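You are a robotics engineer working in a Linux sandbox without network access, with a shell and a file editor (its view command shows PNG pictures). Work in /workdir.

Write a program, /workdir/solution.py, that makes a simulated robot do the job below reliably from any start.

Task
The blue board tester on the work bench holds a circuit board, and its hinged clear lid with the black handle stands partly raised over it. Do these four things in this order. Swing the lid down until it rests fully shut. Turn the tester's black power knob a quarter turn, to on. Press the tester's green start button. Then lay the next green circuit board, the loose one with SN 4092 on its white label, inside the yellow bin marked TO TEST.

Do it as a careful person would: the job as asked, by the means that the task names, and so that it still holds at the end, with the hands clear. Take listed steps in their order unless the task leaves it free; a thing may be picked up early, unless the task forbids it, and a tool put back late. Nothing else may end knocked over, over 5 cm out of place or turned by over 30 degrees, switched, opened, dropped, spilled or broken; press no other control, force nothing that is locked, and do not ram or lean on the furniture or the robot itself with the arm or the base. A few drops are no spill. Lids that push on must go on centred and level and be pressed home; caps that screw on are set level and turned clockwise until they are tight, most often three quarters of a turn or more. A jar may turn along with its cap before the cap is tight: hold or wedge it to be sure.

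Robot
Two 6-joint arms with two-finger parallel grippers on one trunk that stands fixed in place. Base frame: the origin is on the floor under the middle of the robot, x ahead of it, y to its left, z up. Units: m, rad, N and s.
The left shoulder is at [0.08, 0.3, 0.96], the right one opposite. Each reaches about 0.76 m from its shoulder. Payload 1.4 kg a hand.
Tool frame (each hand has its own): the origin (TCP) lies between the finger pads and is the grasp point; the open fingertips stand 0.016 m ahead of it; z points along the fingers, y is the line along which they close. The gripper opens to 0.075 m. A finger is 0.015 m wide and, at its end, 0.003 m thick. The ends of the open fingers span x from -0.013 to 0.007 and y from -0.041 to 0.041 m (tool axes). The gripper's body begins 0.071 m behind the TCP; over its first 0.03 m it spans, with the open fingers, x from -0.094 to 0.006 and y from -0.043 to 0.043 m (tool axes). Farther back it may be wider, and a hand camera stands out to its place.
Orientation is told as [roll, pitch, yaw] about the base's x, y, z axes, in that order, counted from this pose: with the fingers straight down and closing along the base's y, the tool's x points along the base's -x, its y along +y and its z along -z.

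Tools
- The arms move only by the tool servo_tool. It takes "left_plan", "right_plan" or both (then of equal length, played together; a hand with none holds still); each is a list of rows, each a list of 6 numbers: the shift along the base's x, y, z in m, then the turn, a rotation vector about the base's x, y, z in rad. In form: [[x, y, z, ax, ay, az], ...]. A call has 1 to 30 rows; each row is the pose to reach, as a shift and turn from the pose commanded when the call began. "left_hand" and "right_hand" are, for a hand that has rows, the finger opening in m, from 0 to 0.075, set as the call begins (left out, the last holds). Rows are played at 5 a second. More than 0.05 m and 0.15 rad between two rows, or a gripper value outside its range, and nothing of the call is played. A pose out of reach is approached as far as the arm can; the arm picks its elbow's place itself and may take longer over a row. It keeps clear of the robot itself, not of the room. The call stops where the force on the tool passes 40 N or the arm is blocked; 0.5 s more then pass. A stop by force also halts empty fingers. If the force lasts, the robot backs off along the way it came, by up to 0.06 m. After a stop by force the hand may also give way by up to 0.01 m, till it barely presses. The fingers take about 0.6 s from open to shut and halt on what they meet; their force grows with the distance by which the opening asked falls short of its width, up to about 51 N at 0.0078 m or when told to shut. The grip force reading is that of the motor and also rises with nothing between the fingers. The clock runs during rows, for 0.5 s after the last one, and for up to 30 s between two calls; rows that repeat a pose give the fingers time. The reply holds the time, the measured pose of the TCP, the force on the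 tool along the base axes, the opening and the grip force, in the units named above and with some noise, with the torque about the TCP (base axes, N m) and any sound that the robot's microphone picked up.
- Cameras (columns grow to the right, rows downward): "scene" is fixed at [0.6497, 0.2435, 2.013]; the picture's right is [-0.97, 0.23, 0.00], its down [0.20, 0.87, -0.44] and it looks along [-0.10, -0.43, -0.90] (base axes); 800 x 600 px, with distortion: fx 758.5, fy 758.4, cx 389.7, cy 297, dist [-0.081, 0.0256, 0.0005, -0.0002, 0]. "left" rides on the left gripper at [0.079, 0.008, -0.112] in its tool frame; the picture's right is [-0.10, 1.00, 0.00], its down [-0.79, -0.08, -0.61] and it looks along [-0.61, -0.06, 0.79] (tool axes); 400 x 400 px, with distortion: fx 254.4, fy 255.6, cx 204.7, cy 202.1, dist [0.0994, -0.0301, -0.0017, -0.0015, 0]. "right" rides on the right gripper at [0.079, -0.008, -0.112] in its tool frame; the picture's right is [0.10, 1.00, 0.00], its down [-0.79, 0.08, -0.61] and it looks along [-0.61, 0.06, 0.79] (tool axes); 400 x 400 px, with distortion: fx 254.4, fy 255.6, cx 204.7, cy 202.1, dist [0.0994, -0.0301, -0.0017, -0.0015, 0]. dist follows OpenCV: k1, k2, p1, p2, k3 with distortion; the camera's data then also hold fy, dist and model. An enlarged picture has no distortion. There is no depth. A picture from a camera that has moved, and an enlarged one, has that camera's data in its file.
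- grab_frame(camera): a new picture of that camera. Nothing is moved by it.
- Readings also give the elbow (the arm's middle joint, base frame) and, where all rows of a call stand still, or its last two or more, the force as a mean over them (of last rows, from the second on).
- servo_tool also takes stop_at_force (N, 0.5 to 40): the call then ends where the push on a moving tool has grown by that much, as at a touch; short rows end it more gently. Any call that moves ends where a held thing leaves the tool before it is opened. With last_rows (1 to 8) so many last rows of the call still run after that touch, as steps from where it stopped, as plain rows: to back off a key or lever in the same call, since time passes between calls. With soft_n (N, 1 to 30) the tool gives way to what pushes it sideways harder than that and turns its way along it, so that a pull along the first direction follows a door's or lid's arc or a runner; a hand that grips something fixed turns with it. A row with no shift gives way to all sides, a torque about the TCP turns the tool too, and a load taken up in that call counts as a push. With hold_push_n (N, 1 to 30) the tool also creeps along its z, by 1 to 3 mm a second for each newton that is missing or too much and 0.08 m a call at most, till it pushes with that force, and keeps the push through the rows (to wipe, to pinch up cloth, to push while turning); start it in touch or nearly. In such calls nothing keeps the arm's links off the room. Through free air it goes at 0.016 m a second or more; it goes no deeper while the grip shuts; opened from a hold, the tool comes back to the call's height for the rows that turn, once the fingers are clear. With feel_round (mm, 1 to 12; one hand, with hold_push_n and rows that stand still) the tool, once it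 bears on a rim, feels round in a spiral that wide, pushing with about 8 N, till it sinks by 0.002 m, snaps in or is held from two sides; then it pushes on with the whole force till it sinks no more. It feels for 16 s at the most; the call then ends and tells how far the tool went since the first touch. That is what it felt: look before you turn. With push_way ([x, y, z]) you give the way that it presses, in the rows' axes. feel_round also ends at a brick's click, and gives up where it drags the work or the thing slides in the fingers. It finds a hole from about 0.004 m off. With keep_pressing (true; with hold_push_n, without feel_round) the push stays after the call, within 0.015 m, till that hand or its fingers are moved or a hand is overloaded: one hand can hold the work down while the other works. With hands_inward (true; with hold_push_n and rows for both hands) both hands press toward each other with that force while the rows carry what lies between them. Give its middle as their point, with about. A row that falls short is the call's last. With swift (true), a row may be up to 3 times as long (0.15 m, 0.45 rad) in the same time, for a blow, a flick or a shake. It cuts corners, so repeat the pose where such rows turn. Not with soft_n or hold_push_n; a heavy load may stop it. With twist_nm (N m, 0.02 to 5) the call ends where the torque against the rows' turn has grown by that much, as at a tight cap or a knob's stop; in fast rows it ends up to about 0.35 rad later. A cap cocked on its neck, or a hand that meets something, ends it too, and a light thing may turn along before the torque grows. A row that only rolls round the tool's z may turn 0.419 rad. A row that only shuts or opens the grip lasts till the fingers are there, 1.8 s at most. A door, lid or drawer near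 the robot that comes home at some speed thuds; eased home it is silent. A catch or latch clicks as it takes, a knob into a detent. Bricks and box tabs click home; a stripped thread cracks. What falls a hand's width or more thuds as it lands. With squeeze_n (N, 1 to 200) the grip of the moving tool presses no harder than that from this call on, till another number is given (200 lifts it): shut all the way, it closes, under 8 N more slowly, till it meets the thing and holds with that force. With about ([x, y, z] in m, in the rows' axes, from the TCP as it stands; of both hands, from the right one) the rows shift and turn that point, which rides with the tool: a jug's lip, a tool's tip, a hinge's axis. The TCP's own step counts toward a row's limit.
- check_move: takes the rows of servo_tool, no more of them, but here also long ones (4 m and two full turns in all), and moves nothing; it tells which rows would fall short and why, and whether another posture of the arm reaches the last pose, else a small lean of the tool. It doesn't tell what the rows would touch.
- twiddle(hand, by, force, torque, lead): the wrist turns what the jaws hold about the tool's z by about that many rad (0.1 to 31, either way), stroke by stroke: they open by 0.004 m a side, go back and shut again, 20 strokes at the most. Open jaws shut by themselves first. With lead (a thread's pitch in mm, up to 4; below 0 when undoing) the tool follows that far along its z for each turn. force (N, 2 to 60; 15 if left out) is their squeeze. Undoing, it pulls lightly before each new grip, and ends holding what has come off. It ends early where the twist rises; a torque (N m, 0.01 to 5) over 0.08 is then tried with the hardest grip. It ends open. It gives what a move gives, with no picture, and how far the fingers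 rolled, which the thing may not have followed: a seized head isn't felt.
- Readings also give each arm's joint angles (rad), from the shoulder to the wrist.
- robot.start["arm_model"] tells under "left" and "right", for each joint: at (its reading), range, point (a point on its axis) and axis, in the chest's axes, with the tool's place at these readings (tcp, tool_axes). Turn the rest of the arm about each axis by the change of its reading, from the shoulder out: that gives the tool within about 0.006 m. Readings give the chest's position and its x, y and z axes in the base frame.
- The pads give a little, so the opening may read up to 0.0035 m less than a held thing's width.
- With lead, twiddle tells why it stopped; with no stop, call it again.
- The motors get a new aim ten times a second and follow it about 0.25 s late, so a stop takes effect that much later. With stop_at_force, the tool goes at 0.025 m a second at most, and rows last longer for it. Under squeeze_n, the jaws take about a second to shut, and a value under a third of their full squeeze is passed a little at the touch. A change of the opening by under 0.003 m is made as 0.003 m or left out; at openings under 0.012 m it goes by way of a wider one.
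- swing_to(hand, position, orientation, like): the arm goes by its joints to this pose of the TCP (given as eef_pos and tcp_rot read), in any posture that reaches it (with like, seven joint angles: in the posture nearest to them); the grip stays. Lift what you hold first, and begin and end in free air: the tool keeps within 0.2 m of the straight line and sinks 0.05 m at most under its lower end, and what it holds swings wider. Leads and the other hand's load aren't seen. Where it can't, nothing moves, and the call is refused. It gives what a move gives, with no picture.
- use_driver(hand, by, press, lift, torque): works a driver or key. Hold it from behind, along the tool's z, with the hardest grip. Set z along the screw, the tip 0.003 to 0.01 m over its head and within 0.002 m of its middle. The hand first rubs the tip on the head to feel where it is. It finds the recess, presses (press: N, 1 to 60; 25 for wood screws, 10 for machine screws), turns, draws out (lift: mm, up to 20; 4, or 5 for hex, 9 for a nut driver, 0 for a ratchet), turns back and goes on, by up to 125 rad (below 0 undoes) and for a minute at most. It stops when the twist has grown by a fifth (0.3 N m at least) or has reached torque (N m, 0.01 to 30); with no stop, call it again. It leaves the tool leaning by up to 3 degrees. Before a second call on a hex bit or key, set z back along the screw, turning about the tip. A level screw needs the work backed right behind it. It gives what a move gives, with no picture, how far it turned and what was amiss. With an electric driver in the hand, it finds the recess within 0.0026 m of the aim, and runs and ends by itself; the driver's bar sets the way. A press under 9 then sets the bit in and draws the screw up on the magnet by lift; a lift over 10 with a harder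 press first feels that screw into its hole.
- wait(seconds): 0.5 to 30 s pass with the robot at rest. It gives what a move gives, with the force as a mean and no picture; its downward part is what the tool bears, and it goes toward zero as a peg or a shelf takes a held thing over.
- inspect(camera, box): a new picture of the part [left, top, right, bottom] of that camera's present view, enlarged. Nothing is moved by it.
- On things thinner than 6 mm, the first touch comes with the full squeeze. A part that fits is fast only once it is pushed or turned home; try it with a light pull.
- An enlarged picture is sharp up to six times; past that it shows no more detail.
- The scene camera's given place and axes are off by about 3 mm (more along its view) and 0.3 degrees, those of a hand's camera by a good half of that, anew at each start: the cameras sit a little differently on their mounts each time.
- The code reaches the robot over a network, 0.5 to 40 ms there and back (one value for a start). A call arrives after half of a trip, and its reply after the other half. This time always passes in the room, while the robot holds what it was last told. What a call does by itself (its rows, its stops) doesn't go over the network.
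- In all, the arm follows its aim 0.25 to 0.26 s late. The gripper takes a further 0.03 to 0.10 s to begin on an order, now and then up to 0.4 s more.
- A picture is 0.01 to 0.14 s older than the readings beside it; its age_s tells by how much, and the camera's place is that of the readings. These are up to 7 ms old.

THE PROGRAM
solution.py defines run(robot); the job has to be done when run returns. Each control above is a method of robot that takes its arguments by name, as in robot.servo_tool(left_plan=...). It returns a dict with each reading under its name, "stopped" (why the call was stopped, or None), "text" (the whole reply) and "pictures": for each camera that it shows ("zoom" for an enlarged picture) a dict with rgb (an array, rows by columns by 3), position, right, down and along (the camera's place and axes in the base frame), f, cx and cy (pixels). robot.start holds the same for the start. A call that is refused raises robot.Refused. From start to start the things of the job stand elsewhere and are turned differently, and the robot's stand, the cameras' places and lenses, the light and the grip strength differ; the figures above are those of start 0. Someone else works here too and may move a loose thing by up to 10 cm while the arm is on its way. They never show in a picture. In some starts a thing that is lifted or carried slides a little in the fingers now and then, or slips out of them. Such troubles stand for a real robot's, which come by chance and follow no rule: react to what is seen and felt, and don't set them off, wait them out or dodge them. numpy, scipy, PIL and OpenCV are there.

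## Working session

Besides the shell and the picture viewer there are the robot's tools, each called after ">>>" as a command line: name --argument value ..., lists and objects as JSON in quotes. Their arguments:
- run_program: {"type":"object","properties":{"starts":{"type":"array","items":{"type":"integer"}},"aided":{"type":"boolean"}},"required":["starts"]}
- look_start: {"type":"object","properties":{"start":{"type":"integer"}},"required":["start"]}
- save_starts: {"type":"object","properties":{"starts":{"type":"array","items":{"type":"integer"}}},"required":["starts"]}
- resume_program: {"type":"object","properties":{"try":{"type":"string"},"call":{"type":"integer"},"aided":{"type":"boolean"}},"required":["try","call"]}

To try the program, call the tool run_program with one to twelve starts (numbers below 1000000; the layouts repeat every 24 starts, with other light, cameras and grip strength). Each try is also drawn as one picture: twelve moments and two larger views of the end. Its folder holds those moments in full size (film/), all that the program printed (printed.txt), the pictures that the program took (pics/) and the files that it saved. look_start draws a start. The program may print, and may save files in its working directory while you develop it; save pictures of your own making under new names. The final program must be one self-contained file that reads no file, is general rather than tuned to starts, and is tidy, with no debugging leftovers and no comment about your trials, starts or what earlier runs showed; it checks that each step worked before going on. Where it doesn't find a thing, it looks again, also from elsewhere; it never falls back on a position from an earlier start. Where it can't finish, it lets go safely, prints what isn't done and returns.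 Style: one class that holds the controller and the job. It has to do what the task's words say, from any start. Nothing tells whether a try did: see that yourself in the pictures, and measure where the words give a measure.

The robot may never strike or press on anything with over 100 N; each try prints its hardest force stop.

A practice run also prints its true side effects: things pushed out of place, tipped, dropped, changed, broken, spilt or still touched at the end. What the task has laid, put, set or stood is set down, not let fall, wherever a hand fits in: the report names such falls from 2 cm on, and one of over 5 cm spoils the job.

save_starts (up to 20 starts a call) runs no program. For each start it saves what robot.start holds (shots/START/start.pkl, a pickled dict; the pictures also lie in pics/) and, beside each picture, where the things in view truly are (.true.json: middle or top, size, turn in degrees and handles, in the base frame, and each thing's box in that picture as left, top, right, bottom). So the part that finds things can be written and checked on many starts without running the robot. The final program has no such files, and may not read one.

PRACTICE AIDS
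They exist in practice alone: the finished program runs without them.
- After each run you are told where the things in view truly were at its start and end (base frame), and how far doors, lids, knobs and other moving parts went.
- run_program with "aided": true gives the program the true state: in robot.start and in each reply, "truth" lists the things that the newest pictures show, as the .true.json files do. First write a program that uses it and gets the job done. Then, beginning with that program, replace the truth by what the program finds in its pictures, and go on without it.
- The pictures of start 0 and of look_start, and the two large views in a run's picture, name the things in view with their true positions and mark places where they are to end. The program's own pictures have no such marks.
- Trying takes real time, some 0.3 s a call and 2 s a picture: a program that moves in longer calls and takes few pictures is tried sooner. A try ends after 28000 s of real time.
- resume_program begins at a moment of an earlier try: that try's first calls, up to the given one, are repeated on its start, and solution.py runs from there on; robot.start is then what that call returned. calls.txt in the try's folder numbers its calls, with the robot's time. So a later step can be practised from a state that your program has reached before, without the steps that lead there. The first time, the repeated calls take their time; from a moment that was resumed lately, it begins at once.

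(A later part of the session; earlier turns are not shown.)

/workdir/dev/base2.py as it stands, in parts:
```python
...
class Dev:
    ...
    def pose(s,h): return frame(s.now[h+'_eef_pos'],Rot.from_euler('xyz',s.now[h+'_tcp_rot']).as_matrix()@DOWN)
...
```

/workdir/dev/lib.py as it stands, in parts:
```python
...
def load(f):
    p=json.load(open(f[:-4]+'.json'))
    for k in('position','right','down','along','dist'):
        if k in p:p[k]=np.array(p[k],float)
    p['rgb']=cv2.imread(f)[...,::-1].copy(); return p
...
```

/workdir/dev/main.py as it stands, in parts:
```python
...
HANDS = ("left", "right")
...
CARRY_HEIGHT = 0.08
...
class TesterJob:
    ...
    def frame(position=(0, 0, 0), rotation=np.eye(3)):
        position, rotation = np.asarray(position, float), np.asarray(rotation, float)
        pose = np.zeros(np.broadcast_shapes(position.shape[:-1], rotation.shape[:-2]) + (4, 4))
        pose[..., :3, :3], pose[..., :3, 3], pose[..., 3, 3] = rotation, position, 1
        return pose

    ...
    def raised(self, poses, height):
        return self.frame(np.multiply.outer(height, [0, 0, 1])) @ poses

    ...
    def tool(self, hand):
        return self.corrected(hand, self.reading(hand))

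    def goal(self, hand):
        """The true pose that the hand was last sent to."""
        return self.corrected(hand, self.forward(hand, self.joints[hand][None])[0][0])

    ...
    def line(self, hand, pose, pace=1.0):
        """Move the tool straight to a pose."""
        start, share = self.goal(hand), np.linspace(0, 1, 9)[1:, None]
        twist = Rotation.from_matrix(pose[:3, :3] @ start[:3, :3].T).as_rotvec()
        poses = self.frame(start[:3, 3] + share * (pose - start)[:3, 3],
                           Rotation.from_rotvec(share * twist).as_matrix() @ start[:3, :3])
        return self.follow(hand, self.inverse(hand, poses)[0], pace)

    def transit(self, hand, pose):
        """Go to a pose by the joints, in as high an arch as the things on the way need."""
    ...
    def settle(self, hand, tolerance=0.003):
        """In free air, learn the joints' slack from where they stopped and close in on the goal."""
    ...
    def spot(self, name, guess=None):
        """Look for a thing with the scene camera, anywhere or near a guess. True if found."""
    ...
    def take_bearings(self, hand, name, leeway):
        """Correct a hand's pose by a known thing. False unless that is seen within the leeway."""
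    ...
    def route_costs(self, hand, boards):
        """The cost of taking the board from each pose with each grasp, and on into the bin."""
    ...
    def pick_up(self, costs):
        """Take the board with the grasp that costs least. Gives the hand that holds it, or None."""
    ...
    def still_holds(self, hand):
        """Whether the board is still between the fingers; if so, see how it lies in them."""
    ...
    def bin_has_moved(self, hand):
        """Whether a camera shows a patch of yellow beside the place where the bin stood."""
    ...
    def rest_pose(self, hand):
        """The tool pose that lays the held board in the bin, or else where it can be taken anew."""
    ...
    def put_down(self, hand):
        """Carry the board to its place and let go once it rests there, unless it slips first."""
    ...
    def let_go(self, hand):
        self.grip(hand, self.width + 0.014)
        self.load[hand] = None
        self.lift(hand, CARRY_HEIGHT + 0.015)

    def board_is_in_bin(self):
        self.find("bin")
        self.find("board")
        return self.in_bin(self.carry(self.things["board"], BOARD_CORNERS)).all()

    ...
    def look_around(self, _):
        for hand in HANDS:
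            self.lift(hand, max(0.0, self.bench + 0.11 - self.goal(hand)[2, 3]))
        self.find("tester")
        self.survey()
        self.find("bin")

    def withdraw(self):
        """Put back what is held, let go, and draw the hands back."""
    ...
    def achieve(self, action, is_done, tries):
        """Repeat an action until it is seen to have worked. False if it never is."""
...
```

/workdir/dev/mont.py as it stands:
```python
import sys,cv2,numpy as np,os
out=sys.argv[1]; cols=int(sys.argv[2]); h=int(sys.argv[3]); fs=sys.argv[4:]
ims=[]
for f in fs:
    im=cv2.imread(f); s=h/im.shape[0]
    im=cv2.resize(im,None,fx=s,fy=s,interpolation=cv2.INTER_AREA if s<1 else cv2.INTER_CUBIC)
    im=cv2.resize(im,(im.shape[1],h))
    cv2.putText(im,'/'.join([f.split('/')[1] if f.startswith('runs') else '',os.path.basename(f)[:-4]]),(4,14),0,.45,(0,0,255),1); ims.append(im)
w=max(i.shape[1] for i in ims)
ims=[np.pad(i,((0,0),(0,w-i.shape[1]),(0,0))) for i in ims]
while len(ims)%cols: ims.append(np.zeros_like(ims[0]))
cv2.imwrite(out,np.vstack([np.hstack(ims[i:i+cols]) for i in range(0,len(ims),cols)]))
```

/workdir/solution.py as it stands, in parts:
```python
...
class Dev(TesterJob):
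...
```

```bash
cd /workdir; sed -n 800,1140p dev/main.py
```

```text
        return self.lid_angle == 0 and bool(fronts)

    def shut_lid(self, attempt):
        hand = min(HANDS, key=lambda hand: abs(self.bearing(hand, self.things["tester"][:3, 3])))
        self.stand_by(hand)
        if self.lid_is_shut() and attempt:
            return
        hand, path = self.choose(self.lid_paths, "lid", [hand])
        self.grip(hand, 0)
        self.transit(hand, path[0] @ self.frame([-0.01, 0, -0.07]))
        self.line(hand, path[0])
        self.clicked = False
        self.follow(hand, self.inverse(hand, path)[0], pace=0.3)
        if not self.clicked:
            self.line(hand, self.raised(path[-1], -0.01 * (attempt + 1)), pace=0.3)
        self.latched |= self.clicked
        self.line(hand, self.raised(path[-1], 0.05))
        self.line(hand, self.goal(hand) @ self.frame([0, 0, -0.08]))
        self.lid_angle = 0.0
        self.stand_by(hand)

    def knob_paths(self, _):
        """Paths that hold the knob's fin between the pads from where it stands to past its stop."""
        first, last, tilt = self.options((40, 47, 54), (-10, 5, 20, 35), (0, 10, 20, 27, 31, 35))
        angles = np.linspace(self.knob_angle, 104, 14)
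        share = np.clip(angles / 90, 0, 1)
        rotations = self.turn("ZXY", -angles, np.outer(tilt, np.sin(share * np.pi / 2)),
                              -first[:, None] - np.outer(last - first, share))
        paths = self.pinch(KNOB + [0, 0, self.knob_grip], rotations @ FINGERS_DOWN, FIN_WIDTH)
        return self.things["tester"] @ paths, (tilt / 20) ** 2 + abs(first - last) / 60

    def power_is_on(self):
        self.read_panel()
        return self.knob_angle > 83 and (self.clicked or self.display.mean() > 0.05)

    def turn_knob(self, attempt):
        hand, _ = self.choose(self.knob_paths, "knob")
        self.grip(hand, 0.028)
        self.stand_by(hand)
        hand, path = self.choose(self.knob_paths, "knob", [hand])
        self.come_down(hand, path[0], (0.05, 0.025))
        self.grip(hand, 0, squeeze=15 + 5 * attempt)
        if abs(self.gap(hand) - FIN_WIDTH) < 0.006:
            joints = self.inverse(hand, path)[0]
            turning = self.follow(hand, joints[:9], pace=0.6)
            self.clicked = False
            for step in joints[9:]:
                turning = turning and not self.clicked and self.follow(hand, step)
        else:                                     # on the knob's skirt, or over its fin
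            self.knob_grip += 0.003 * np.sign(self.gap(hand) - FIN_WIDTH)
        self.grip(hand, 0.028)
        self.lift(hand, 0.05)
        self.stand_by(hand)

    def come_down(self, hand, pose, heights):
        """Lower the hand on a pose, checking its aim on the tester at each of the heights."""
        self.transit(hand, self.raised(pose, heights[0] + 0.015))
        for height in heights:
            self.line(hand, self.raised(pose, height), pace=0.5)
            self.settle(hand, 0.006)
            self.take_bearings(hand, "tester", 0.015)
        self.line(hand, self.raised(pose, 0.01), pace=0.5)
        self.settle(hand)
        self.line(hand, pose, pace=0.4)

    def button_paths(self, hand):
        """Poses of the shut fingertips: clear of the button, just over it, and pushing it home."""
        lean, = self.options(range(20, 66, 5))
        button = self.carry(self.things["tester"], BUTTON[None])[0]
        heading = self.turn("Z", self.bearing(hand, button))
        touch = self.tool_at(button, TIP_CORNERS[0], heading @ self.turn("Y", -lean) @ FINGERS_DOWN)
        return self.raised(touch[:, None], np.array([0.07, 0.003, -0.008])), (lean / 40) ** 2

    def test_has_started(self):
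        self.read_panel()
        if self.idle_display is None:
            self.idle_display = self.display
        return self.pressed or (self.display != self.idle_display).mean() > 0.1

    def press_start(self, attempt):
        hand, _ = self.choose(self.button_paths, "button")
        self.grip(hand, 0, squeeze=20)
        self.stand_by(hand)
        hand, (clear, start, end) = self.choose(self.button_paths, "button", [hand])
        self.come_down(hand, start, (0.06, 0.035))
        self.clicked = False
        for force in 4.5 + 1.5 * np.arange(2 + attempt):
            if not self.bear_down(hand, end, force) or self.clicked:
                break
        self.pressed = self.clicked
        self.follow(hand, self.inverse(hand, np.array([start, clear]))[0])
        self.stand_by(hand)

    # --------------------------------------------------------------- the board

    def grasps(self):
        """Tool poses on the board's connector, the widths they close on, and their penalties."""
        heading, lean, tilt = self.options((0, 90, 180, 270), range(-15, 56, 10), (-1, 0, 1))
        width = np.where(heading % 180 == 0, CONNECTOR_SIZE[1], CONNECTOR_SIZE[0])
        rotations = self.turn("ZXY", heading, tilt * np.degrees(0.004 / width), -lean)
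        poses = self.pinch(CONNECTOR + [0, 0, 0.0035], rotations @ FINGERS_DOWN, width)
        return poses, width, 1.5 * abs(tilt) + ((lean - 20) / 35) ** 2

    def berths(self):
        """Poses of the board on the floor of the bin, and their penalties."""
        skew, half, x, y, pitch, roll = self.options(
            (-24, -12, 0, 12, 24, 90), (0, 180), (-0.016, 0, 0.016), (-0.012, 0, 0.012),
            (-10, 0, 10), (-14, 0, 14))
        poses = self.frame(np.c_[x, y, 0 * x], self.turn("ZXY", 90 + skew + half, pitch, roll))
        corners = self.carry(poses, BOARD_CORNERS)
        room = (BIN_SIZE[:2] / 2 - BIN_WALL - abs(corners[..., :2])).min((1, 2))
        poses = self.raised(poses, BIN_FLOOR - corners[..., 2].min(1))
        penalty = 8 * np.maximum(0, 1 - room / 0.025) ** 2 + 2 * (pitch != 0) + 2 * (roll != 0)
        usable = (room > 0.008) & (pitch * roll == 0)
        return self.things["bin"] @ poses[usable], penalty[usable]

    def reach_cost(self, hand, boards, grasps, widths):
        """The cost of coming down on each of the board's poses with each of the grasps."""
        costs = np.zeros((len(boards), len(grasps)))
        for width in np.unique(widths):
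            poses = boards[:, None] @ grasps[widths == width]
            cost = self.cost(hand, poses, width + OPENING)
            fit = cost < UNFIT
            if fit.any():
                above = self.raised(poses[fit][:, None], np.array([0.035, CARRY_HEIGHT]))
                cost[fit] = np.maximum(cost[fit], self.cost(hand, above, width + OPENING).max(1))
            costs[:, widths == width] = cost
        return costs

    def route_costs(self, hand, boards):
        """The cost of taking the board from each pose with each grasp, and on into the bin."""
        grasps, widths, penalty = self.grasps()
        berths, berth_penalty = self.berths()
        costs = self.reach_cost(hand, boards, grasps, widths) + penalty
        fit = (costs < UNFIT).any(0)
        onward = self.reach_cost(hand, berths, grasps[fit], widths[fit]) + berth_penalty[:, None]
        costs[costs >= UNFIT] += 2 * UNFIT
        costs[:, fit] += np.minimum(onward.min(0), 1.5 * UNFIT)
        return costs

    def lookout(self, hand, pose):
        """A pose over a grasp, drawn back along the camera's axis as far as there is room."""
        back, height = self.options((0.06, 0.03, 0), (0.065, 0.085, 0.11))
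        poses = self.raised(pose @ self.frame(np.outer(back, [0.5, 0, -0.85])), height)
        return poses[np.argmin(self.cost(hand, poses, self.gap(hand)) + 30 * (height - back))]

    def drag_paths(self, hand):
        """Paths on which the shut fingertips draw the board to where it is easier to take."""
        board, ways = self.things["board"], np.arange(-75, 76, 25)
        swing, lean, way = self.options((-30, -15, 0, 15, 30), (15, 25, 35, 45), ways)
        heading = self.turn("ZY", self.bearing(hand, board[:3, 3]) + swing, -lean)
        touch = self.tool_at(self.carry(board, CHIP[None])[0], TIP_CORNERS[0],
                             heading @ FINGERS_DOWN)[:, None]
        shifts = self.frame(self.turn("Z", way[:, None]) @ [-0.02, 0, 0] * np.arange(4)[:, None])
        paths, ends = shifts @ touch, shifts[:len(ways), -1] @ board
        onward = np.min([self.route_costs(other, ends).min(1) for other in HANDS], 0)
        tight = self.cost(hand, paths[:, 1:], 0, np.linalg.inv(touch) @ board).max(1)
        return paths, tight + np.resize(onward, len(way)) / 3 + (lean / 40) ** 2

    def drag_nearer(self):
        hand, path = self.choose(self.drag_paths, "board")
        self.make_way(hand)
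        self.grip(hand, 0, squeeze=20)
        self.transit(hand, self.lookout(hand, path[0]))
        if self.take_bearings(hand, "board", 0.025):
            self.line(hand, self.raised(path[0], 0.04))
            self.settle(hand)
            for pose in path[[0, -1]]:
                self.line(hand, self.raised(pose, -0.01), pace=0.3)
            self.lift(hand, CARRY_HEIGHT + 0.02)

    def pick_up(self, costs):
        """Take the board with the grasp that costs least. Gives the hand that holds it, or None."""
        grasps, widths, _ = self.grasps()
        side, index = np.unravel_index(costs.argmin(), costs.shape)
        hand, pose, width = HANDS[side], self.things["board"] @ grasps[index], widths[index]
        self.make_way(hand)
        self.grip(hand, width + OPENING)
        self.transit(hand, self.lookout(hand, pose))
        error = self.error[hand]
        if not self.close_in(hand, pose, width):
            self.error[hand] = error
            self.grip(hand, width + OPENING)
            self.line(hand, self.raised(pose, CARRY_HEIGHT + 0.02))
            return None
        self.load[hand], self.width, self.taken_at = np.linalg.inv(grasps[index]), width, pose
        self.line(hand, self.raised(pose, CARRY_HEIGHT), pace=0.6)
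        return hand

    def close_in(self, hand, pose, width):
        """Come down on the connector and grip it. False if the board isn't where it was seen."""
        if not self.take_bearings(hand, "board", 0.025):
            return False
        for height in (0.065, 0.03):
            self.line(hand, self.raised(pose, height))
        if not self.take_bearings(hand, "board", 0.01):
            return False
        self.line(hand, self.raised(pose, 0.014), pace=0.5)
        self.settle(hand)
        self.line(hand, pose, pace=0.4)
        self.grip(hand, 0, squeeze=25)
        return abs(self.gap(hand) - width) < 0.007

    def still_holds(self, hand):
        """Whether the board is still between the fingers; if so, see how it lies in them."""
        if self.load[hand] is None:
            return False
        view = self.snap(hand)
        view["camera"] = np.linalg.inv(self.tool(hand)) @ view["camera"]
        doubt = np.array([0.03, 0.06, 0.012, 0.0025, 0.002, 0.0025])   # the play between the pads
        pose, seen, matched = self.refine(view, self.models["board"], self.load[hand],
                                          np.zeros(3), doubt)
        if seen > 0.25 and matched > 0.6:
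            self.load[hand] = pose
        return True

    def bin_has_moved(self, hand):
        """Whether a camera shows a patch of yellow beside the place where the bin stood."""
        steps = np.arange(-0.2, 0.2, 0.005)
        ground = self.carry(self.things["bin"], self.options(steps, steps, [0]).T)
        ground = ground[self.on_open_bench(ground)]
        for view in (self.snap("scene"), self.snap(hand)):
            eye = view["camera"][:3, 3]
            rise = np.linspace(0, BIN_SIZE[2], 8)[:, None, None] / (eye[2] - self.bench)
            beside = ground[~self.in_bin(ground + rise * (eye - ground), 0.015).any(0)]
            if (self.sample(view, YELLOW, self.project(view, beside)) > 1).sum() > 30:
                return True
        return False

    def rest_pose(self, hand):
        """The tool pose that lays the held board in the bin, or else where it can be taken anew."""
        grasp, width = np.linalg.inv(self.load[hand])[None], np.array([self.width])
        berths, penalty = self.berths()
        costs = self.reach_cost(hand, berths, grasp, width)[:, 0] + penalty
        if costs.min() < 1.5 * UNFIT:
            return berths[costs.argmin()] @ grasp[0]
        x, y, yaw = self.options((-0.34, -0.28), np.arange(-0.3, 0.31, 0.1), range(0, 360, 30))
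        places = np.c_[x + self.things["tester"][0, 3], y, np.full(len(x), self.bench)]
        spots = self.frame(places, self.turn("Z", yaw))
        spots = spots[np.linalg.norm((places - self.things["bin"][:3, 3]), axis=1) > 0.18]
        costs = self.reach_cost(hand, spots, grasp, width)[:, 0]
        spots, costs = spots[np.argsort(costs)[:40]], np.sort(costs)[:40]
        costs += np.min([self.route_costs(other, spots).min(1) for other in HANDS], 0)
        return spots[costs.argmin()] @ grasp[0]

    def put_down(self, hand):
        """Carry the board to its place and let go once it rests there, unless it slips first."""
        start = self.goal(hand)
        for _ in range(5):
            if not self.still_holds(hand):
                return
            self.transit(hand, self.raised(self.rest_pose(hand), CARRY_HEIGHT))
            if not self.still_holds(hand):
                return
            error = self.error[hand]
            self.take_bearings(hand, "bin", 0.025)
            if self.bin_has_moved(hand):
                self.error[hand] = error
                self.transit(hand, start)
                if not self.spot("bin"):
                    raise RuntimeError("the bin has been moved out of sight")
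                continue
            pose = self.rest_pose(hand)
            self.transit(hand, self.raised(pose, CARRY_HEIGHT - 0.005))
            self.settle(hand, 0.004)
            self.line(hand, self.raised(pose, -0.01), pace=0.4)
            if (self.tool(hand) - pose)[2, 3] < 0.015:
                self.let_go(hand)
                return
            self.line(hand, self.raised(pose, CARRY_HEIGHT))
        raise RuntimeError("the board can't be set down in the bin")

    def let_go(self, hand):
        self.grip(hand, self.width + 0.014)
        self.load[hand] = None
        self.lift(hand, CARRY_HEIGHT + 0.015)

    def board_is_in_bin(self):
        self.find("bin")
        self.find("board")
        return self.in_bin(self.carry(self.things["board"], BOARD_CORNERS)).all()

    def move_board(self, attempt):
        costs = np.array([self.route_costs(hand, self.things["board"][None])[0] for hand in HANDS])
        costs += attempt * self.random.random(costs.shape)     # a retry may take another grasp
        if costs.min() >= 3 * UNFIT or attempt == 4:
            self.drag_nearer()
        elif hand := self.pick_up(costs):
            self.put_down(hand)

    # ----------------------------------------------------------------- the job

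    def look_around(self, _):
        for hand in HANDS:
            self.lift(hand, max(0.0, self.bench + 0.11 - self.goal(hand)[2, 3]))
        self.find("tester")
        self.survey()
        self.find("bin")

    def withdraw(self):
        """Put back what is held, let go, and draw the hands back."""
        for hand in HANDS:
            with suppress(RuntimeError, self.robot.Refused):
                if self.load[hand] is not None:
                    self.transit(hand, self.raised(self.taken_at, CARRY_HEIGHT))
                    self.line(hand, self.raised(self.taken_at, -0.005), pace=0.4)
                    self.let_go(hand)
                elif not self.parked[hand]:
                    self.grip(hand, min(self.gap(hand) + 0.012, 0.075))
                    self.lift(hand, 0.05)
                self.park(hand)

    def achieve(self, action, is_done, tries):
        """Repeat an action until it is seen to have worked. False if it never is."""
        for attempt in range(tries + 1):
            try:
                if is_done():
                    return True
                if attempt < tries:
                    action(attempt)
            except (RuntimeError, self.robot.Refused) as trouble:
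                print(f"Trouble: {trouble}.")
                self.withdraw()
        return False

    def run(self):
        steps = [("find the tester and the bin", self.look_around, lambda: "bin" in self.things, 2),
                 ("shut the lid", self.shut_lid, self.lid_is_shut, 4),
                 ("turn the power knob on", self.turn_knob, self.power_is_on, 5),
                 ("press the start button", self.press_start, self.test_has_started, 3),
                 ("lay the board in the bin", self.move_board, self.board_is_in_bin, 8)]
        while steps and self.achieve(*steps[0][1:]):
            steps.pop(0)
        if steps:
            self.withdraw()
            print("Not done: " + "; ".join(step[0] for step in steps) + ".")


def run(robot):
    TesterJob(robot).run()
```

```bash
cd /workdir; diff dev/main.py solution.py; cat dev/build.sh; cat dev/hook.py; cat dev/resume_tail.py
```

```text
1139a1140,1220
> 
> 
> # ===== development hook =====
> import pickle, time
> np.set_printoptions(precision=1, suppress=True, linewidth=200, floatmode='fixed')
> class Dev(TesterJob):
>     def __init__(s, robot):
>         s.f = open('log.txt', 'w'); s.k = 0; s.T = {}; s.t0 = time.time()
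>         super().__init__(robot)
>     def log(s, *a): print('%6.1f' % s.now['time'], *a, file=s.f, flush=True)
>     def state(s):
>         for t in s.now.get('truth') or []:
>             if t['name'] == 'circuit board' and t['centre'][0] > .64 and t['centre'][2] > .9: continue
>             s.T[t['name']] = t
>         g = lambda n, k='now': s.T.get(n, {}).get(k)
>         return (g('tester lid'), g('tester power switch'), g('green start button'), g('circuit board', 'centre'), g('circuit board', 'yaw'), g('circuit board', 'tilt')) if s.T else ''
>     def play(s, hand, commands, **kw):
>         r = super().play(hand, commands, **kw); import sys
>         fr = sys._getframe(1); who = []
>         while fr and len(who) < 3:
>             if fr.f_code.co_name not in ('follow',): who.append(fr.f_code.co_name)
>             fr = fr.f_back
>         t = s.tool(hand); g = s.goal(hand)
>         s.log(hand[0], '/'.join(who[:2]), 'n', len(commands), 'p', t[:3, 3] * 1e3, 'err', (t - g)[:3, 3] * 1e3, 'r%.1f' % np.degrees(Rotation.from_matrix(t[:3, :3] @ g[:3, :3].T).magnitude()),
>               'F', np.array(s.now[hand + '_contact_force']).round().astype(int), 'gap %.1f' % (s.gap(hand) * 1e3), s.now.get('heard') or '', s.now['stopped'] or '', [k for k in s.now if 'out of reach' in k] or '', s.state())
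>         return r
>     def view(s, picture, hand=None):
>         v = super().view(picture, hand); v['rgb'] = picture['rgb']; return v
>     def show(s, view, model, pose, tag):
>         k = 2 if view['hand'] else 1
>         im = view['rgb'][..., ::-1].copy(); im[view['mask'] > 0, 0] = 120; im = cv2.resize(im, None, fx=k, fy=k, interpolation=cv2.INTER_CUBIC)
>         for u in s.outline(view, model, pose)[1]:
>             if np.isfinite(u).all(): cv2.circle(im, tuple((((u + .5) * k - .5) * 16).astype(int).tolist()), 24, (0, 0, 255), -1, cv2.LINE_AA, 4)
>         s.k += 1; cv2.imwrite('fit_%02d_%s.jpg' % (s.k, tag), im)
>     def refine(s, view, model, guess, pivot, doubt):
>         p, seen, m = super().refine(view, model, guess, pivot, doubt); name = [k for k, v in s.models.items() if v is model][0]
>         s.show(view, model, p, name); D = p @ np.linalg.inv(guess)
>         pickle.dump(dict(view={k: v for k, v in view.items() if k != 'channels'}, name=name, guess=guess, pivot=pivot, doubt=doubt, pose=p, things=s.things), open('fit_%02d.pkl' % s.k, 'wb'))
>         s.log('  FIT', s.k, name, view['hand'], 'seen %.2f m %.2f' % (seen, m), 'd', (s.carry(D, pivot[None])[0] - pivot) * 1e3, np.degrees(Rotation.from_matrix(D[:3, :3]).as_rotvec()), 'at', p[:3, 3] * 1e3, '%.1f' % s.yaw(p))
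>         return p, seen, m
>     def best_angle(s, views, name, angles, poses, spans):
>         a = super().best_angle(views, name, angles, poses, spans)
>         sc = sum(s.contrast(v, s.models[name], poses, sp) for v in views for sp in spans); s.show(views[0], s.models[name], poses.reshape(-1,4,4)[sc.argmax()], name)
>         s.log('  ANGLE', s.k, name, a, 'score %.2f' % sc.max()); return a
>     def take_bearings(s, hand, name, leeway):
>         r = super().take_bearings(hand, name, leeway); e = s.error[hand]
>         s.log('  ERROR', r, e[:3, 3] * 1e3, np.degrees(Rotation.from_matrix(e[:3, :3]).as_rotvec())); return r
>     def read_panel(s):
>         super().read_panel(); s.log('  DISPLAY %.2f' % s.display.mean(), '' if s.idle_display is None else 'changed %.2f' % (s.display != s.idle_display).mean())
>     def settle(s, hand, tolerance=0.003):
>         super().settle(hand, tolerance); s.log('  SLACK', (s.slack[hand] * 1e3).round().astype(int).tolist())
>     def bear_down(s, hand, pose, force):
>         s.log('  JOINTS', np.array2string(s.measured_joints(hand), precision=2)); return super().bear_down(hand, pose, force)
>     def restate_aim(s, hand):
>         t, p = s.now['time'], s.reading(hand); super().restate_aim(hand)
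>         s.log('  RESTATE', 'REFUSED' if s.now['time'] == t else '', (s.reading(hand) - p)[:3, 3] * 1e3, s.now['stopped'] or '')
>     def bin_has_moved(s, hand):
>         r = super().bin_has_moved(hand); s.log('  BINMOVED', r); return r
> def run(robot):
>     d = Dev(robot); d.run(); print('sim %.0f s real %.0f s' % (d.now['time'], time.time() - d.t0))
> class Probe(Dev):
>     def bin_has_moved(s, hand):
>         r = super().bin_has_moved(hand); s.said.append(r); return r
>     def take_bearings(s, hand, name, leeway):
>         r = super().take_bearings(hand, name, leeway); s.b = r; return r
> def run(robot):
>     s0 = pickle.load(open('/workdir/shots/1/start.pkl', 'rb'))
>     st = dict(s0); st.update(robot.start); st['pictures'] = robot.grab_frame(camera='scene')['pictures']; robot.start = st
>     d = Probe(robot); d.said = []; d.look_around(0); d.lid_angle = 0.0; d.board_is_in_bin()
>     costs = np.array([d.route_costs(hand, d.things["board"][None])[0] for hand in HANDS]); hand = d.pick_up(costs); d.still_holds(hand)
>     true, error, start = d.things['bin'], d.error[hand], d.goal(hand)
>     for dist in (0.02, 0.035, 0.06):
>         out = []
>         for a in range(0, 360, 90):
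>             d.things['bin'] = true @ d.frame(d.turn('Z', a) @ [dist, 0, 0]); d.error[hand] = error
>             p = d.rest_pose(hand); inside = d.in_bin((p @ d.load[hand])[None, :3, 3])[0]
>             d.transit(hand, d.raised(p, CARRY_HEIGHT + 0.01)); d.take_bearings(hand, 'bin', 0.025)
>             out.append('%d: bearings %s moved %s%s' % (a, d.b, d.bin_has_moved(hand), '' if inside else ' (bench spot)'))
>         print(dist, out)
>     d.things['bin'], d.error[hand] = true, error; d.transit(hand, start); d.said = []
>     d.put_down(hand); print(d.said, d.board_is_in_bin())
cd /workdir; cat dev/main.py dev/hook.py > solution.py; python3 -c "import ast;ast.parse(open('solution.py').read())"


# ===== development hook =====
import pickle, time
np.set_printoptions(precision=1, suppress=True, linewidth=200, floatmode='fixed')
class Dev(TesterJob):
    def __init__(s, robot):
        s.f = open('log.txt', 'w'); s.k = 0; s.T = {}; s.t0 = time.time()
        super().__init__(robot)
    def log(s, *a): print('%6.1f' % s.now['time'], *a, file=s.f, flush=True)
    def state(s):
        for t in s.now.get('truth') or []:
            if t['name'] == 'circuit board' and t['centre'][0] > .64 and t['centre'][2] > .9: continue
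            s.T[t['name']] = t
        g = lambda n, k='now': s.T.get(n, {}).get(k)
        return (g('tester lid'), g('tester power switch'), g('green start button'), g('circuit board', 'centre'), g('circuit board', 'yaw'), g('circuit board', 'tilt')) if s.T else ''
    def play(s, hand, commands, **kw):
        r = super().play(hand, commands, **kw); import sys
        fr = sys._getframe(1); who = []
        while fr and len(who) < 3:
            if fr.f_code.co_name not in ('follow',): who.append(fr.f_code.co_name)
            fr = fr.f_back
        t = s.tool(hand); g = s.goal(hand)
        s.log(hand[0], '/'.join(who[:2]), 'n', len(commands), 'p', t[:3, 3] * 1e3, 'err', (t - g)[:3, 3] * 1e3, 'r%.1f' % np.degrees(Rotation.from_matrix(t[:3, :3] @ g[:3, :3].T).magnitude()),
              'F', np.array(s.now[hand + '_contact_force']).round().astype(int), 'gap %.1f' % (s.gap(hand) * 1e3), s.now.get('heard') or '', s.now['stopped'] or '', [k for k in s.now if 'out of reach' in k] or '', s.state())
        return r
    def view(s, picture, hand=None):
        v = super().view(picture, hand); v['rgb'] = picture['rgb']; return v
    def show(s, view, model, pose, tag):
        k = 2 if view['hand'] else 1
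        im = view['rgb'][..., ::-1].copy(); im[view['mask'] > 0, 0] = 120; im = cv2.resize(im, None, fx=k, fy=k, interpolation=cv2.INTER_CUBIC)
        for u in s.outline(view, model, pose)[1]:
            if np.isfinite(u).all(): cv2.circle(im, tuple((((u + .5) * k - .5) * 16).astype(int).tolist()), 24, (0, 0, 255), -1, cv2.LINE_AA, 4)
        s.k += 1; cv2.imwrite('fit_%02d_%s.jpg' % (s.k, tag), im)
    def refine(s, view, model, guess, pivot, doubt):
        p, seen, m = super().refine(view, model, guess, pivot, doubt); name = [k for k, v in s.models.items() if v is model][0]
        s.show(view, model, p, name); D = p @ np.linalg.inv(guess)
        pickle.dump(dict(view={k: v for k, v in view.items() if k != 'channels'}, name=name, guess=guess, pivot=pivot, doubt=doubt, pose=p, things=s.things), open('fit_%02d.pkl' % s.k, 'wb'))
        s.log('  FIT', s.k, name, view['hand'], 'seen %.2f m %.2f' % (seen, m), 'd', (s.carry(D, pivot[None])[0] - pivot) * 1e3, np.degrees(Rotation.from_matrix(D[:3, :3]).as_rotvec()), 'at', p[:3, 3] * 1e3, '%.1f' % s.yaw(p))
        return p, seen, m
    def best_angle(s, views, name, angles, poses, spans):
        a = super().best_angle(views, name, angles, poses, spans)
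        sc = sum(s.contrast(v, s.models[name], poses, sp) for v in views for sp in spans); s.show(views[0], s.models[name], poses.reshape(-1,4,4)[sc.argmax()], name)
        s.log('  ANGLE', s.k, name, a, 'score %.2f' % sc.max()); return a
    def take_bearings(s, hand, name, leeway):
        r = super().take_bearings(hand, name, leeway); e = s.error[hand]
        s.log('  ERROR', r, e[:3, 3] * 1e3, np.degrees(Rotation.from_matrix(e[:3, :3]).as_rotvec())); return r
    def read_panel(s):
        super().read_panel(); s.log('  DISPLAY %.2f' % s.display.mean(), '' if s.idle_display is None else 'changed %.2f' % (s.display != s.idle_display).mean())
    def settle(s, hand, tolerance=0.003):
        super().settle(hand, tolerance); s.log('  SLACK', (s.slack[hand] * 1e3).round().astype(int).tolist())
    def bear_down(s, hand, pose, force):
        s.log('  JOINTS', np.array2string(s.measured_joints(hand), precision=2)); return super().bear_down(hand, pose, force)
    def restate_aim(s, hand):
        t, p = s.now['time'], s.reading(hand); super().restate_aim(hand)
        s.log('  RESTATE', 'REFUSED' if s.now['time'] == t else '', (s.reading(hand) - p)[:3, 3] * 1e3, s.now['stopped'] or '')
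    def bin_has_moved(s, hand):
        r = super().bin_has_moved(hand); s.log('  BINMOVED', r); return r
def run(robot):
    d = Dev(robot); d.run(); print('sim %.0f s real %.0f s' % (d.now['time'], time.time() - d.t0))
def run(robot):
    import pickle
    s0 = pickle.load(open('/workdir/shots/17/start.pkl', 'rb'))
    st = dict(s0); st.update(robot.start); st['pictures'] = robot.grab_frame(camera='scene')['pictures']; robot.start = st
    d = Dev(robot); d.look_around(0); d.lid_angle = 0.0
    print(d.achieve(d.move_board, d.board_is_in_bin, 8))
```

```bash
cd /workdir/runs/046_start607033; ls | head -80; grep -n -E "FIT|ERROR|BINMOVED" log.txt | tail -60
```

```text
calls.txt
film
film.png
fit_01.pkl
fit_01_tester.jpg
fit_02.pkl
fit_02_bin.jpg
fit_03.pkl
fit_03_bin.jpg
fit_04.pkl
fit_04_board.jpg
fit_05.pkl
fit_05_board.jpg
fit_06.pkl
fit_06_board.jpg
fit_07.pkl
fit_07_board.jpg
fit_08.pkl
fit_08_board.jpg
fit_09.pkl
fit_09_board.jpg
fit_10.pkl
fit_10_bin.jpg
fit_11.pkl
fit_11_bin.jpg
fit_12.pkl
fit_12_bin.jpg
fit_13.pkl
fit_13_bin.jpg
fit_14.pkl
fit_14_bin.jpg
fit_15.pkl
fit_15_bin.jpg
fit_16.pkl
fit_16_bin.jpg
fit_17.pkl
fit_17_bin.jpg
fit_18.pkl
fit_18_bin.jpg
fit_19.pkl
fit_19_bin.jpg
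fit_20.pkl
fit_20_bin.jpg
fit_21.pkl
fit_21_bin.jpg
fit_22.pkl
fit_22_board.jpg
fit_23.pkl
fit_23_board.jpg
fit_24.pkl
fit_24_bin.jpg
fit_25.pkl
fit_25_bin.jpg
fit_26.pkl
fit_26_board.jpg
log.txt
pics
printed.txt
solution.py
7: 173.2   FIT 1 tester None seen 1.00 m 1.00 d [ 0.2 -2.2  5.9] [0.1 0.0 0.3] at [761.0 148.6 960.9] 0.1
8: 173.2   FIT 2 bin None seen 1.00 m 1.00 d [-0.8 -1.1 -0.0] [-0.1  0.1 -0.1] at [ 448.0 -209.1  885.9] -22.2
9: 173.2   FIT 3 bin None seen 1.00 m 1.00 d [-0.8 -0.9 -0.2] [-0.1  0.1 -0.3] at [ 448.0 -209.2  885.8] -22.2
10: 173.2   FIT 4 board None seen 0.78 m 0.96 d [ 0.7 -0.2 -0.2] [-0.0 -0.0 -1.7] at [516.7 178.0 885.7] 11.5
14: 186.7   FIT 5 board left seen 0.86 m 0.70 d [-1.7  2.3 -5.3] [1.0 1.6 1.8] at [514.9 183.3 878.3] 13.4
15: 186.7   FIT 6 board left seen 0.86 m 0.69 d [  5.1 -14.8  -5.3] [1.0 1.7 0.9] at [514.7 183.9 878.7] 13.4
16: 186.7   ERROR True [ 1.4 -2.2  5.3] [-1.0 -1.6 -1.8]
19: 191.0   FIT 7 board left seen 0.76 m 0.67 d [-1.1  0.6 -0.5] [-0.2 -1.0  0.3] at [516.6 178.6 885.9] 11.8
20: 191.0   FIT 8 board left seen 0.76 m 0.66 d [-1.6 -2.0 -0.5] [-0.2 -1.0  1.8] at [516.6 178.6 885.9] 11.8
21: 191.0   ERROR True [ 2.5 -2.8  5.8] [-0.9 -0.6 -2.1]
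29: 203.4   FIT 9 board left seen 0.39 m 0.76 d [-1.3 -0.1 -1.2] [ 0.8  2.3 -0.0] at [-21.8   8.9  40.5] 87.6
32: 212.3   FIT 10 bin left seen 0.55 m 0.94 d [-11.1   0.2   6.6] [-5.8  0.1  0.8] at [ 455.5 -227.3  893.8] -21.5
33: 212.3   ERROR True [13.6 -2.5 -0.7] [ 4.9 -0.5 -2.9]
34: 212.3   BINMOVED False
36: 214.5   FIT 11 bin left seen 0.52 m 0.86 d [-11.5 -23.5   8.8] [-4.9 -1.0  0.6] at [ 446.2 -223.0  896.1] -21.6
37: 214.5   ERROR False [ 2.5 -2.8  5.8] [-0.9 -0.6 -2.1]
38: 214.5   BINMOVED True
40: 216.4   FIT 12 bin left seen 0.54 m 0.90 d [ -1.6 -10.0   6.5] [-3.8 -2.6  0.5] at [ 433.0 -218.8  894.8] -21.7
41: 216.4   ERROR True [ 4.0  7.6 -0.1] [ 2.9  2.1 -2.6]
42: 216.4   BINMOVED False
44: 219.0   FIT 13 bin left seen 0.50 m 0.93 d [0.2 9.9 5.8] [-0.8 -1.8  1.4] at [ 444.1 -218.1  893.2] -20.9
45: 219.0   ERROR True [  2.0 -12.7  -0.1] [-0.1  1.2 -3.5]
46: 219.0   BINMOVED True
48: 221.0   FIT 14 bin left seen 0.54 m 0.60 d [-2.8 -6.2  8.2] [-2.1 -1.1  1.0] at [ 479.8 -231.3  896.0] -21.2
49: 221.0   ERROR False [ 2.5 -2.8  5.8] [-0.9 -0.6 -2.1]
50: 221.0   BINMOVED True
52: 223.8   FIT 15 bin left seen 0.61 m 0.00 d [-0.5 -1.2  0.8] [-0.2  0.1  0.1] at [ 460.4 -178.4  886.7] -22.2
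53: 223.8   ERROR False [ 2.5 -2.8  5.8] [-0.9 -0.6 -2.1]
54: 223.8   BINMOVED True
56: 225.9   FIT 16 bin left seen 0.57 m 0.81 d [  2.3 -16.7   6.8] [-0.5 -3.5  0.9] at [ 425.3 -212.8  895.8] -21.3
57: 225.9   ERROR True [ 0.1 13.9 -0.7] [-0.5  2.9 -3.0]
58: 225.9   BINMOVED True
60: 228.7   FIT 17 bin left seen 0.48 m 0.89 d [11.9 18.8  4.7] [ 0.5 -1.8  2.1] at [ 450.4 -219.6  892.4] -20.1
61: 228.7   ERROR True [-10.2 -21.2   1.6] [-1.5  1.2 -4.2]
62: 228.7   BINMOVED True
64: 231.1   FIT 18 bin left seen 0.54 m 0.93 d [-8.6 -0.4  6.0] [-3.9  0.1  0.5] at [ 495.1 -238.8  894.7] -21.8
65: 231.1   ERROR True [11.2 -2.1 -0.2] [ 3.1 -0.6 -2.6]
66: 231.1   BINMOVED False
68: 233.9   FIT 19 bin left seen 0.55 m 0.00 d [-0.0 -0.0  0.0] [0.0 0.0 0.0] at [ 470.7 -153.6  885.9] -22.2
69: 233.9   ERROR False [ 2.5 -2.8  5.8] [-0.9 -0.6 -2.1]
70: 233.9   BINMOVED True
72: 236.7   FIT 20 bin left seen 0.55 m 0.58 d [-3.6 -8.3  7.2] [-2.5 -0.8  0.7] at [ 390.8 -200.0  893.8] -21.5
73: 236.7   ERROR False [ 2.5 -2.8  5.8] [-0.9 -0.6 -2.1]
74: 236.7   BINMOVED True
76: 239.0   FIT 21 bin left seen 0.66 m 0.27 d [  6.3  14.8 -14.1] [ 3.3 -1.8 -0.3] at [ 434.7 -244.2  871.6] -22.5
77: 239.0   ERROR False [ 2.5 -2.8  5.8] [-0.9 -0.6 -2.1]
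78: 239.0   BINMOVED True
81: 247.8   FIT 22 board left seen 0.39 m 0.71 d [ 0.6 -0.1 -0.3] [0.1 0.0 0.3] at [-21.2   8.6  40.2] 87.6
84: 257.1   FIT 23 board left seen 0.38 m 0.80 d [ 2.6  0.5 -1.1] [-0.5 -4.5  0.3] at [-21.7   9.4  37.2] 89.4
85: 257.1   FIT 24 bin left seen 0.55 m 0.94 d [-5.5 -6.6  7.4] [-3.6 -0.9  0.8] at [ 444.2 -221.9  894.0] -21.4
86: 257.1   ERROR True [ 8.1  4.1 -1.3] [ 2.6  0.4 -2.9]
87: 257.1   BINMOVED False
98: 283.6   FIT 25 bin None seen 1.00 m 1.00 d [-0.1 -1.0 -0.0] [-0.1  0.1 -0.2] at [ 449.0 -209.3  885.9] -22.3
99: 283.6   FIT 26 board None seen 0.78 m 1.00 d [-0.0 -0.3 -0.5] [ 0.0  0.0 -0.2] at [ 470.1 -206.9  889.5] 67.5
```

```bash
cd /workdir/runs/046_start607033; python3 ../../dev/mont.py /tmp/m.png 3 500 fit_10_bin.jpg fit_14_bin.jpg fit_18_bin.jpg fit_20_bin.jpg fit_24_bin.jpg fit_25_bin.jpg; ls pics | tail -40
```

```text
177_scene.json
177_scene.png
178_left.json
178_left.png
180_left.json
180_left.png
181_scene.json
181_scene.png
182_left.json
182_left.png
184_left.json
184_left.png
185_scene.json
185_scene.png
186_left.json
186_left.png
188_left.json
188_left.png
189_scene.json
189_scene.png
190_left.json
190_left.png
193_left.json
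193_left.png
197_left.json
197_left.png
198_left.json
198_left.png
199_scene.json
199_scene.png
200_left.json
200_left.png
211_scene.json
211_scene.png
212_zoom.json
212_zoom.png
213_scene.json
213_scene.png
214_zoom.json
214_zoom.png
```

View /tmp/m.png

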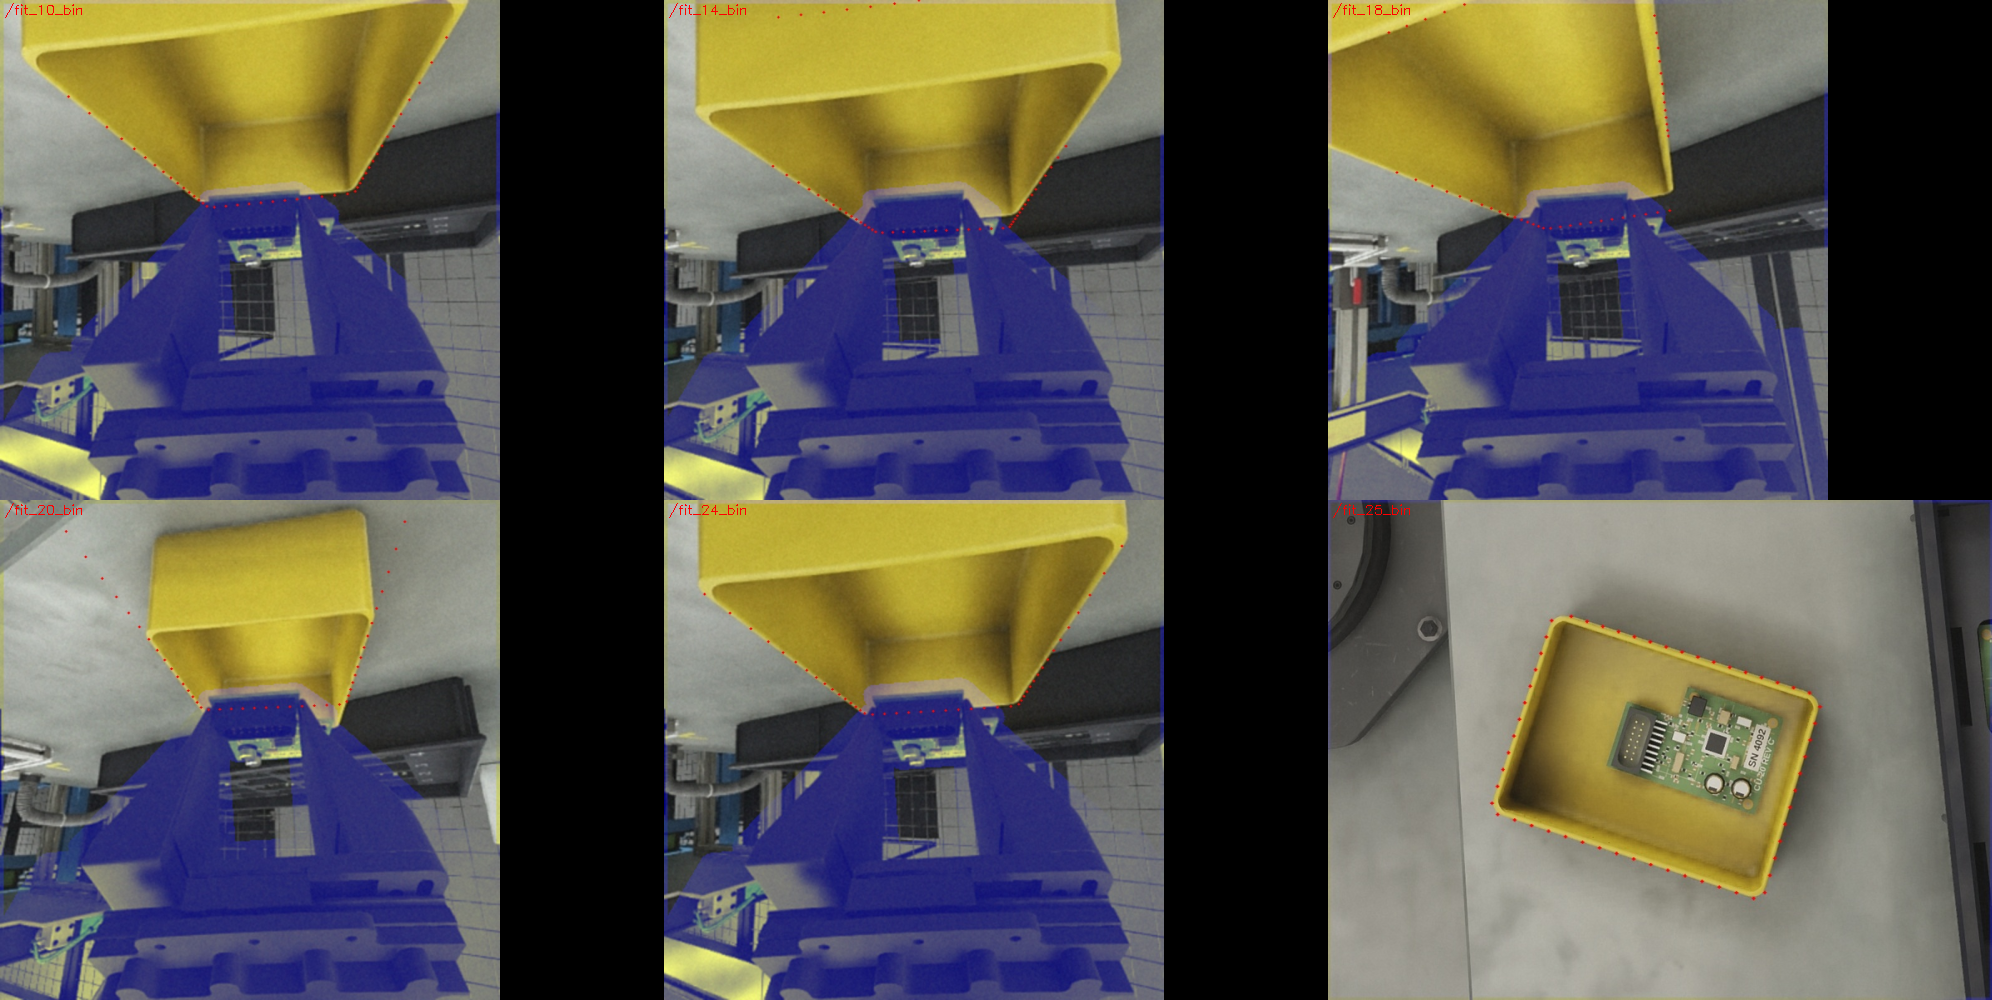

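```bash
cd /workdir; python3 - <<'E'
s=open('dev/main.py').read()
old=s[s.index('    def put_down(self, hand):'):s.index('    def let_go(self, hand):')]
new='''    def put_down(self, hand):
        """Carry the board to its place and let go once it rests there, unless it slips first."""
        start = self.goal(hand)
        for _ in range(5):
            if not self.still_holds(hand):
                return
            self.transit(hand, self.raised(self.rest_pose(hand), CARRY_HEIGHT))
            if not self.still_holds(hand):
                return
            error = self.error[hand]
            self.take_bearings(hand, "bin", 0.025)
            if self.bin_has_moved(hand):
                self.error[hand] = error
            elif self.lower_to(hand, self.rest_pose(hand)):
                self.let_go(hand)
                return
            self.transit(hand, start)
            if not self.spot("bin"):
                raise RuntimeError("the bin is out of sight")
        raise RuntimeError("the board can't be set down in the bin")

    def lower_to(self, hand, pose):
        """Lower the hand to a pose. If it is held up on the way, rise again and give False."""
        self.transit(hand, self.raised(pose, CARRY_HEIGHT - 0.005))
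        self.settle(hand, 0.004)
        self.line(hand, self.raised(pose, -0.01), pace=0.4)
        if (self.tool(hand) - pose)[2, 3] < 0.015:
            return True
        self.line(hand, self.raised(pose, CARRY_HEIGHT))
        return False

'''
open('dev/main.py','w').write(s.replace(old,new))
E
bash dev/build.sh
cat >> solution.py <<'E'
def run(robot):
    s0 = pickle.load(open('/workdir/shots/1/start.pkl', 'rb'))
    st = dict(s0); st.update(robot.start); st['pictures'] = robot.grab_frame(camera='scene')['pictures']; robot.start = st
    d = Dev(robot); d.look_around(0); d.lid_angle = 0.0; d.board_is_in_bin()
    costs = np.array([d.route_costs(hand, d.things["board"][None])[0] for hand in HANDS]); hand = d.pick_up(costs)
    d.things['bin'] = d.things['bin'] @ d.frame([0.06, 0, 0])
    try: d.put_down(hand)
    except RuntimeError as e: print('trouble', e); d.withdraw()
    print('first', d.board_is_in_bin()); print(d.achieve(d.move_board, d.board_is_in_bin, 8))
E
```

```text
(no output)
```

>>> resume_program --try "044_start607033" --call 85

```text
start 607033: the program ran to its end; ended at 251 s after 60 calls; force stops 0; side effects: none; picture: runs/047_start607033/film.png
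truly, at the start (base frame, m): tester lid middle [0.812, 0.15, 1.056], turned to 35.0 degrees (shut 0.0, open 100.0); tester power switch middle [0.647, 0.06, 0.966], turned to 0.0 degrees (shut 0.0, open 90.0); green start button middle [0.645, 0.24, 0.961], slid to -0.0 (shut 0.0, open 0.004); circuit board middle [0.473, 0.091, 0.887], turned 18.0 degrees; test bin top [0.446, -0.207, 0.884], turned -22.0 degrees; to test bin middle [0.446, -0.207, 0.91], turned -22.0 degrees; circuit board middle [0.668, -0.422, 0.918], turned -180.0 degrees; circuit board middle [0.668, -0.31, 0.918], turned 180.0 degrees; circuit board middle [0.668, -0.198, 0.918], turned 179.0 degrees
truly, at the end (base frame, m): tester lid middle [0.793, 0.15, 0.998], turned to 0.0 degrees (shut 0.0, open 100.0); tester power switch middle [0.647, 0.06, 0.966], turned to 89.5 degrees (shut 0.0, open 90.0); green start button middle [0.645, 0.24, 0.961], slid to -0.0 (shut 0.0, open 0.004); circuit board middle [0.446, -0.211, 0.891], turned 68.0 degrees; test bin top [0.442, -0.208, 0.884], turned -21.0 degrees; white near button middle [0.394, -0.73, 0.904], slid to -0.0 (shut 0.0, open 0.004); black far button middle [0.394, -0.78, 0.904], slid to -0.0 (shut 0.0, open 0.004); to test bin middle [0.442, -0.208, 0.91], turned -21.0 degrees; drive switch middle [0.495, -0.735, 0.909], turned to 0.0 degrees (shut 0.0, open 90.0); clamp switch middle [0.495, -0.81, 0.909], turned to 0.0 degrees (shut 0.0, open 90.0)
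truly, parts that move: tester lid turns from 0 (shut) to 100 (open) degrees: 35 at the start, 0 to 35 on the way, 0 at the end; tester power switch turns from 0 (shut) to 90 (open) degrees: 0 at the start, 0 to 89.5 on the way, 89.5 at the end; green start button slides from 0 (shut) to 4 (open) mm: -0 at the start, -0 to -0 on the way, -0 at the end; white near button slides from 0 (shut) to 4 (open) mm: -0 at the start, -0 to -0 on the way, -0 at the end; black far button slides from 0 (shut) to 4 (open) mm: -0 at the start, -0 to -0 on the way, -0 at the end; drive switch turns from 0 (shut) to 90 (open) degrees: 0 at the start, 0 to 0 on the way, 0 at the end; clamp switch turns from 0 (shut) to 90 (open) degrees: 0 at the start, 0 to 0 on the way, 0 at the end; yellow read button slides from 0 (shut) to 4 (open) mm: -0 at the start, -0 to -0 on the way, -0 at the end
first True
True
```

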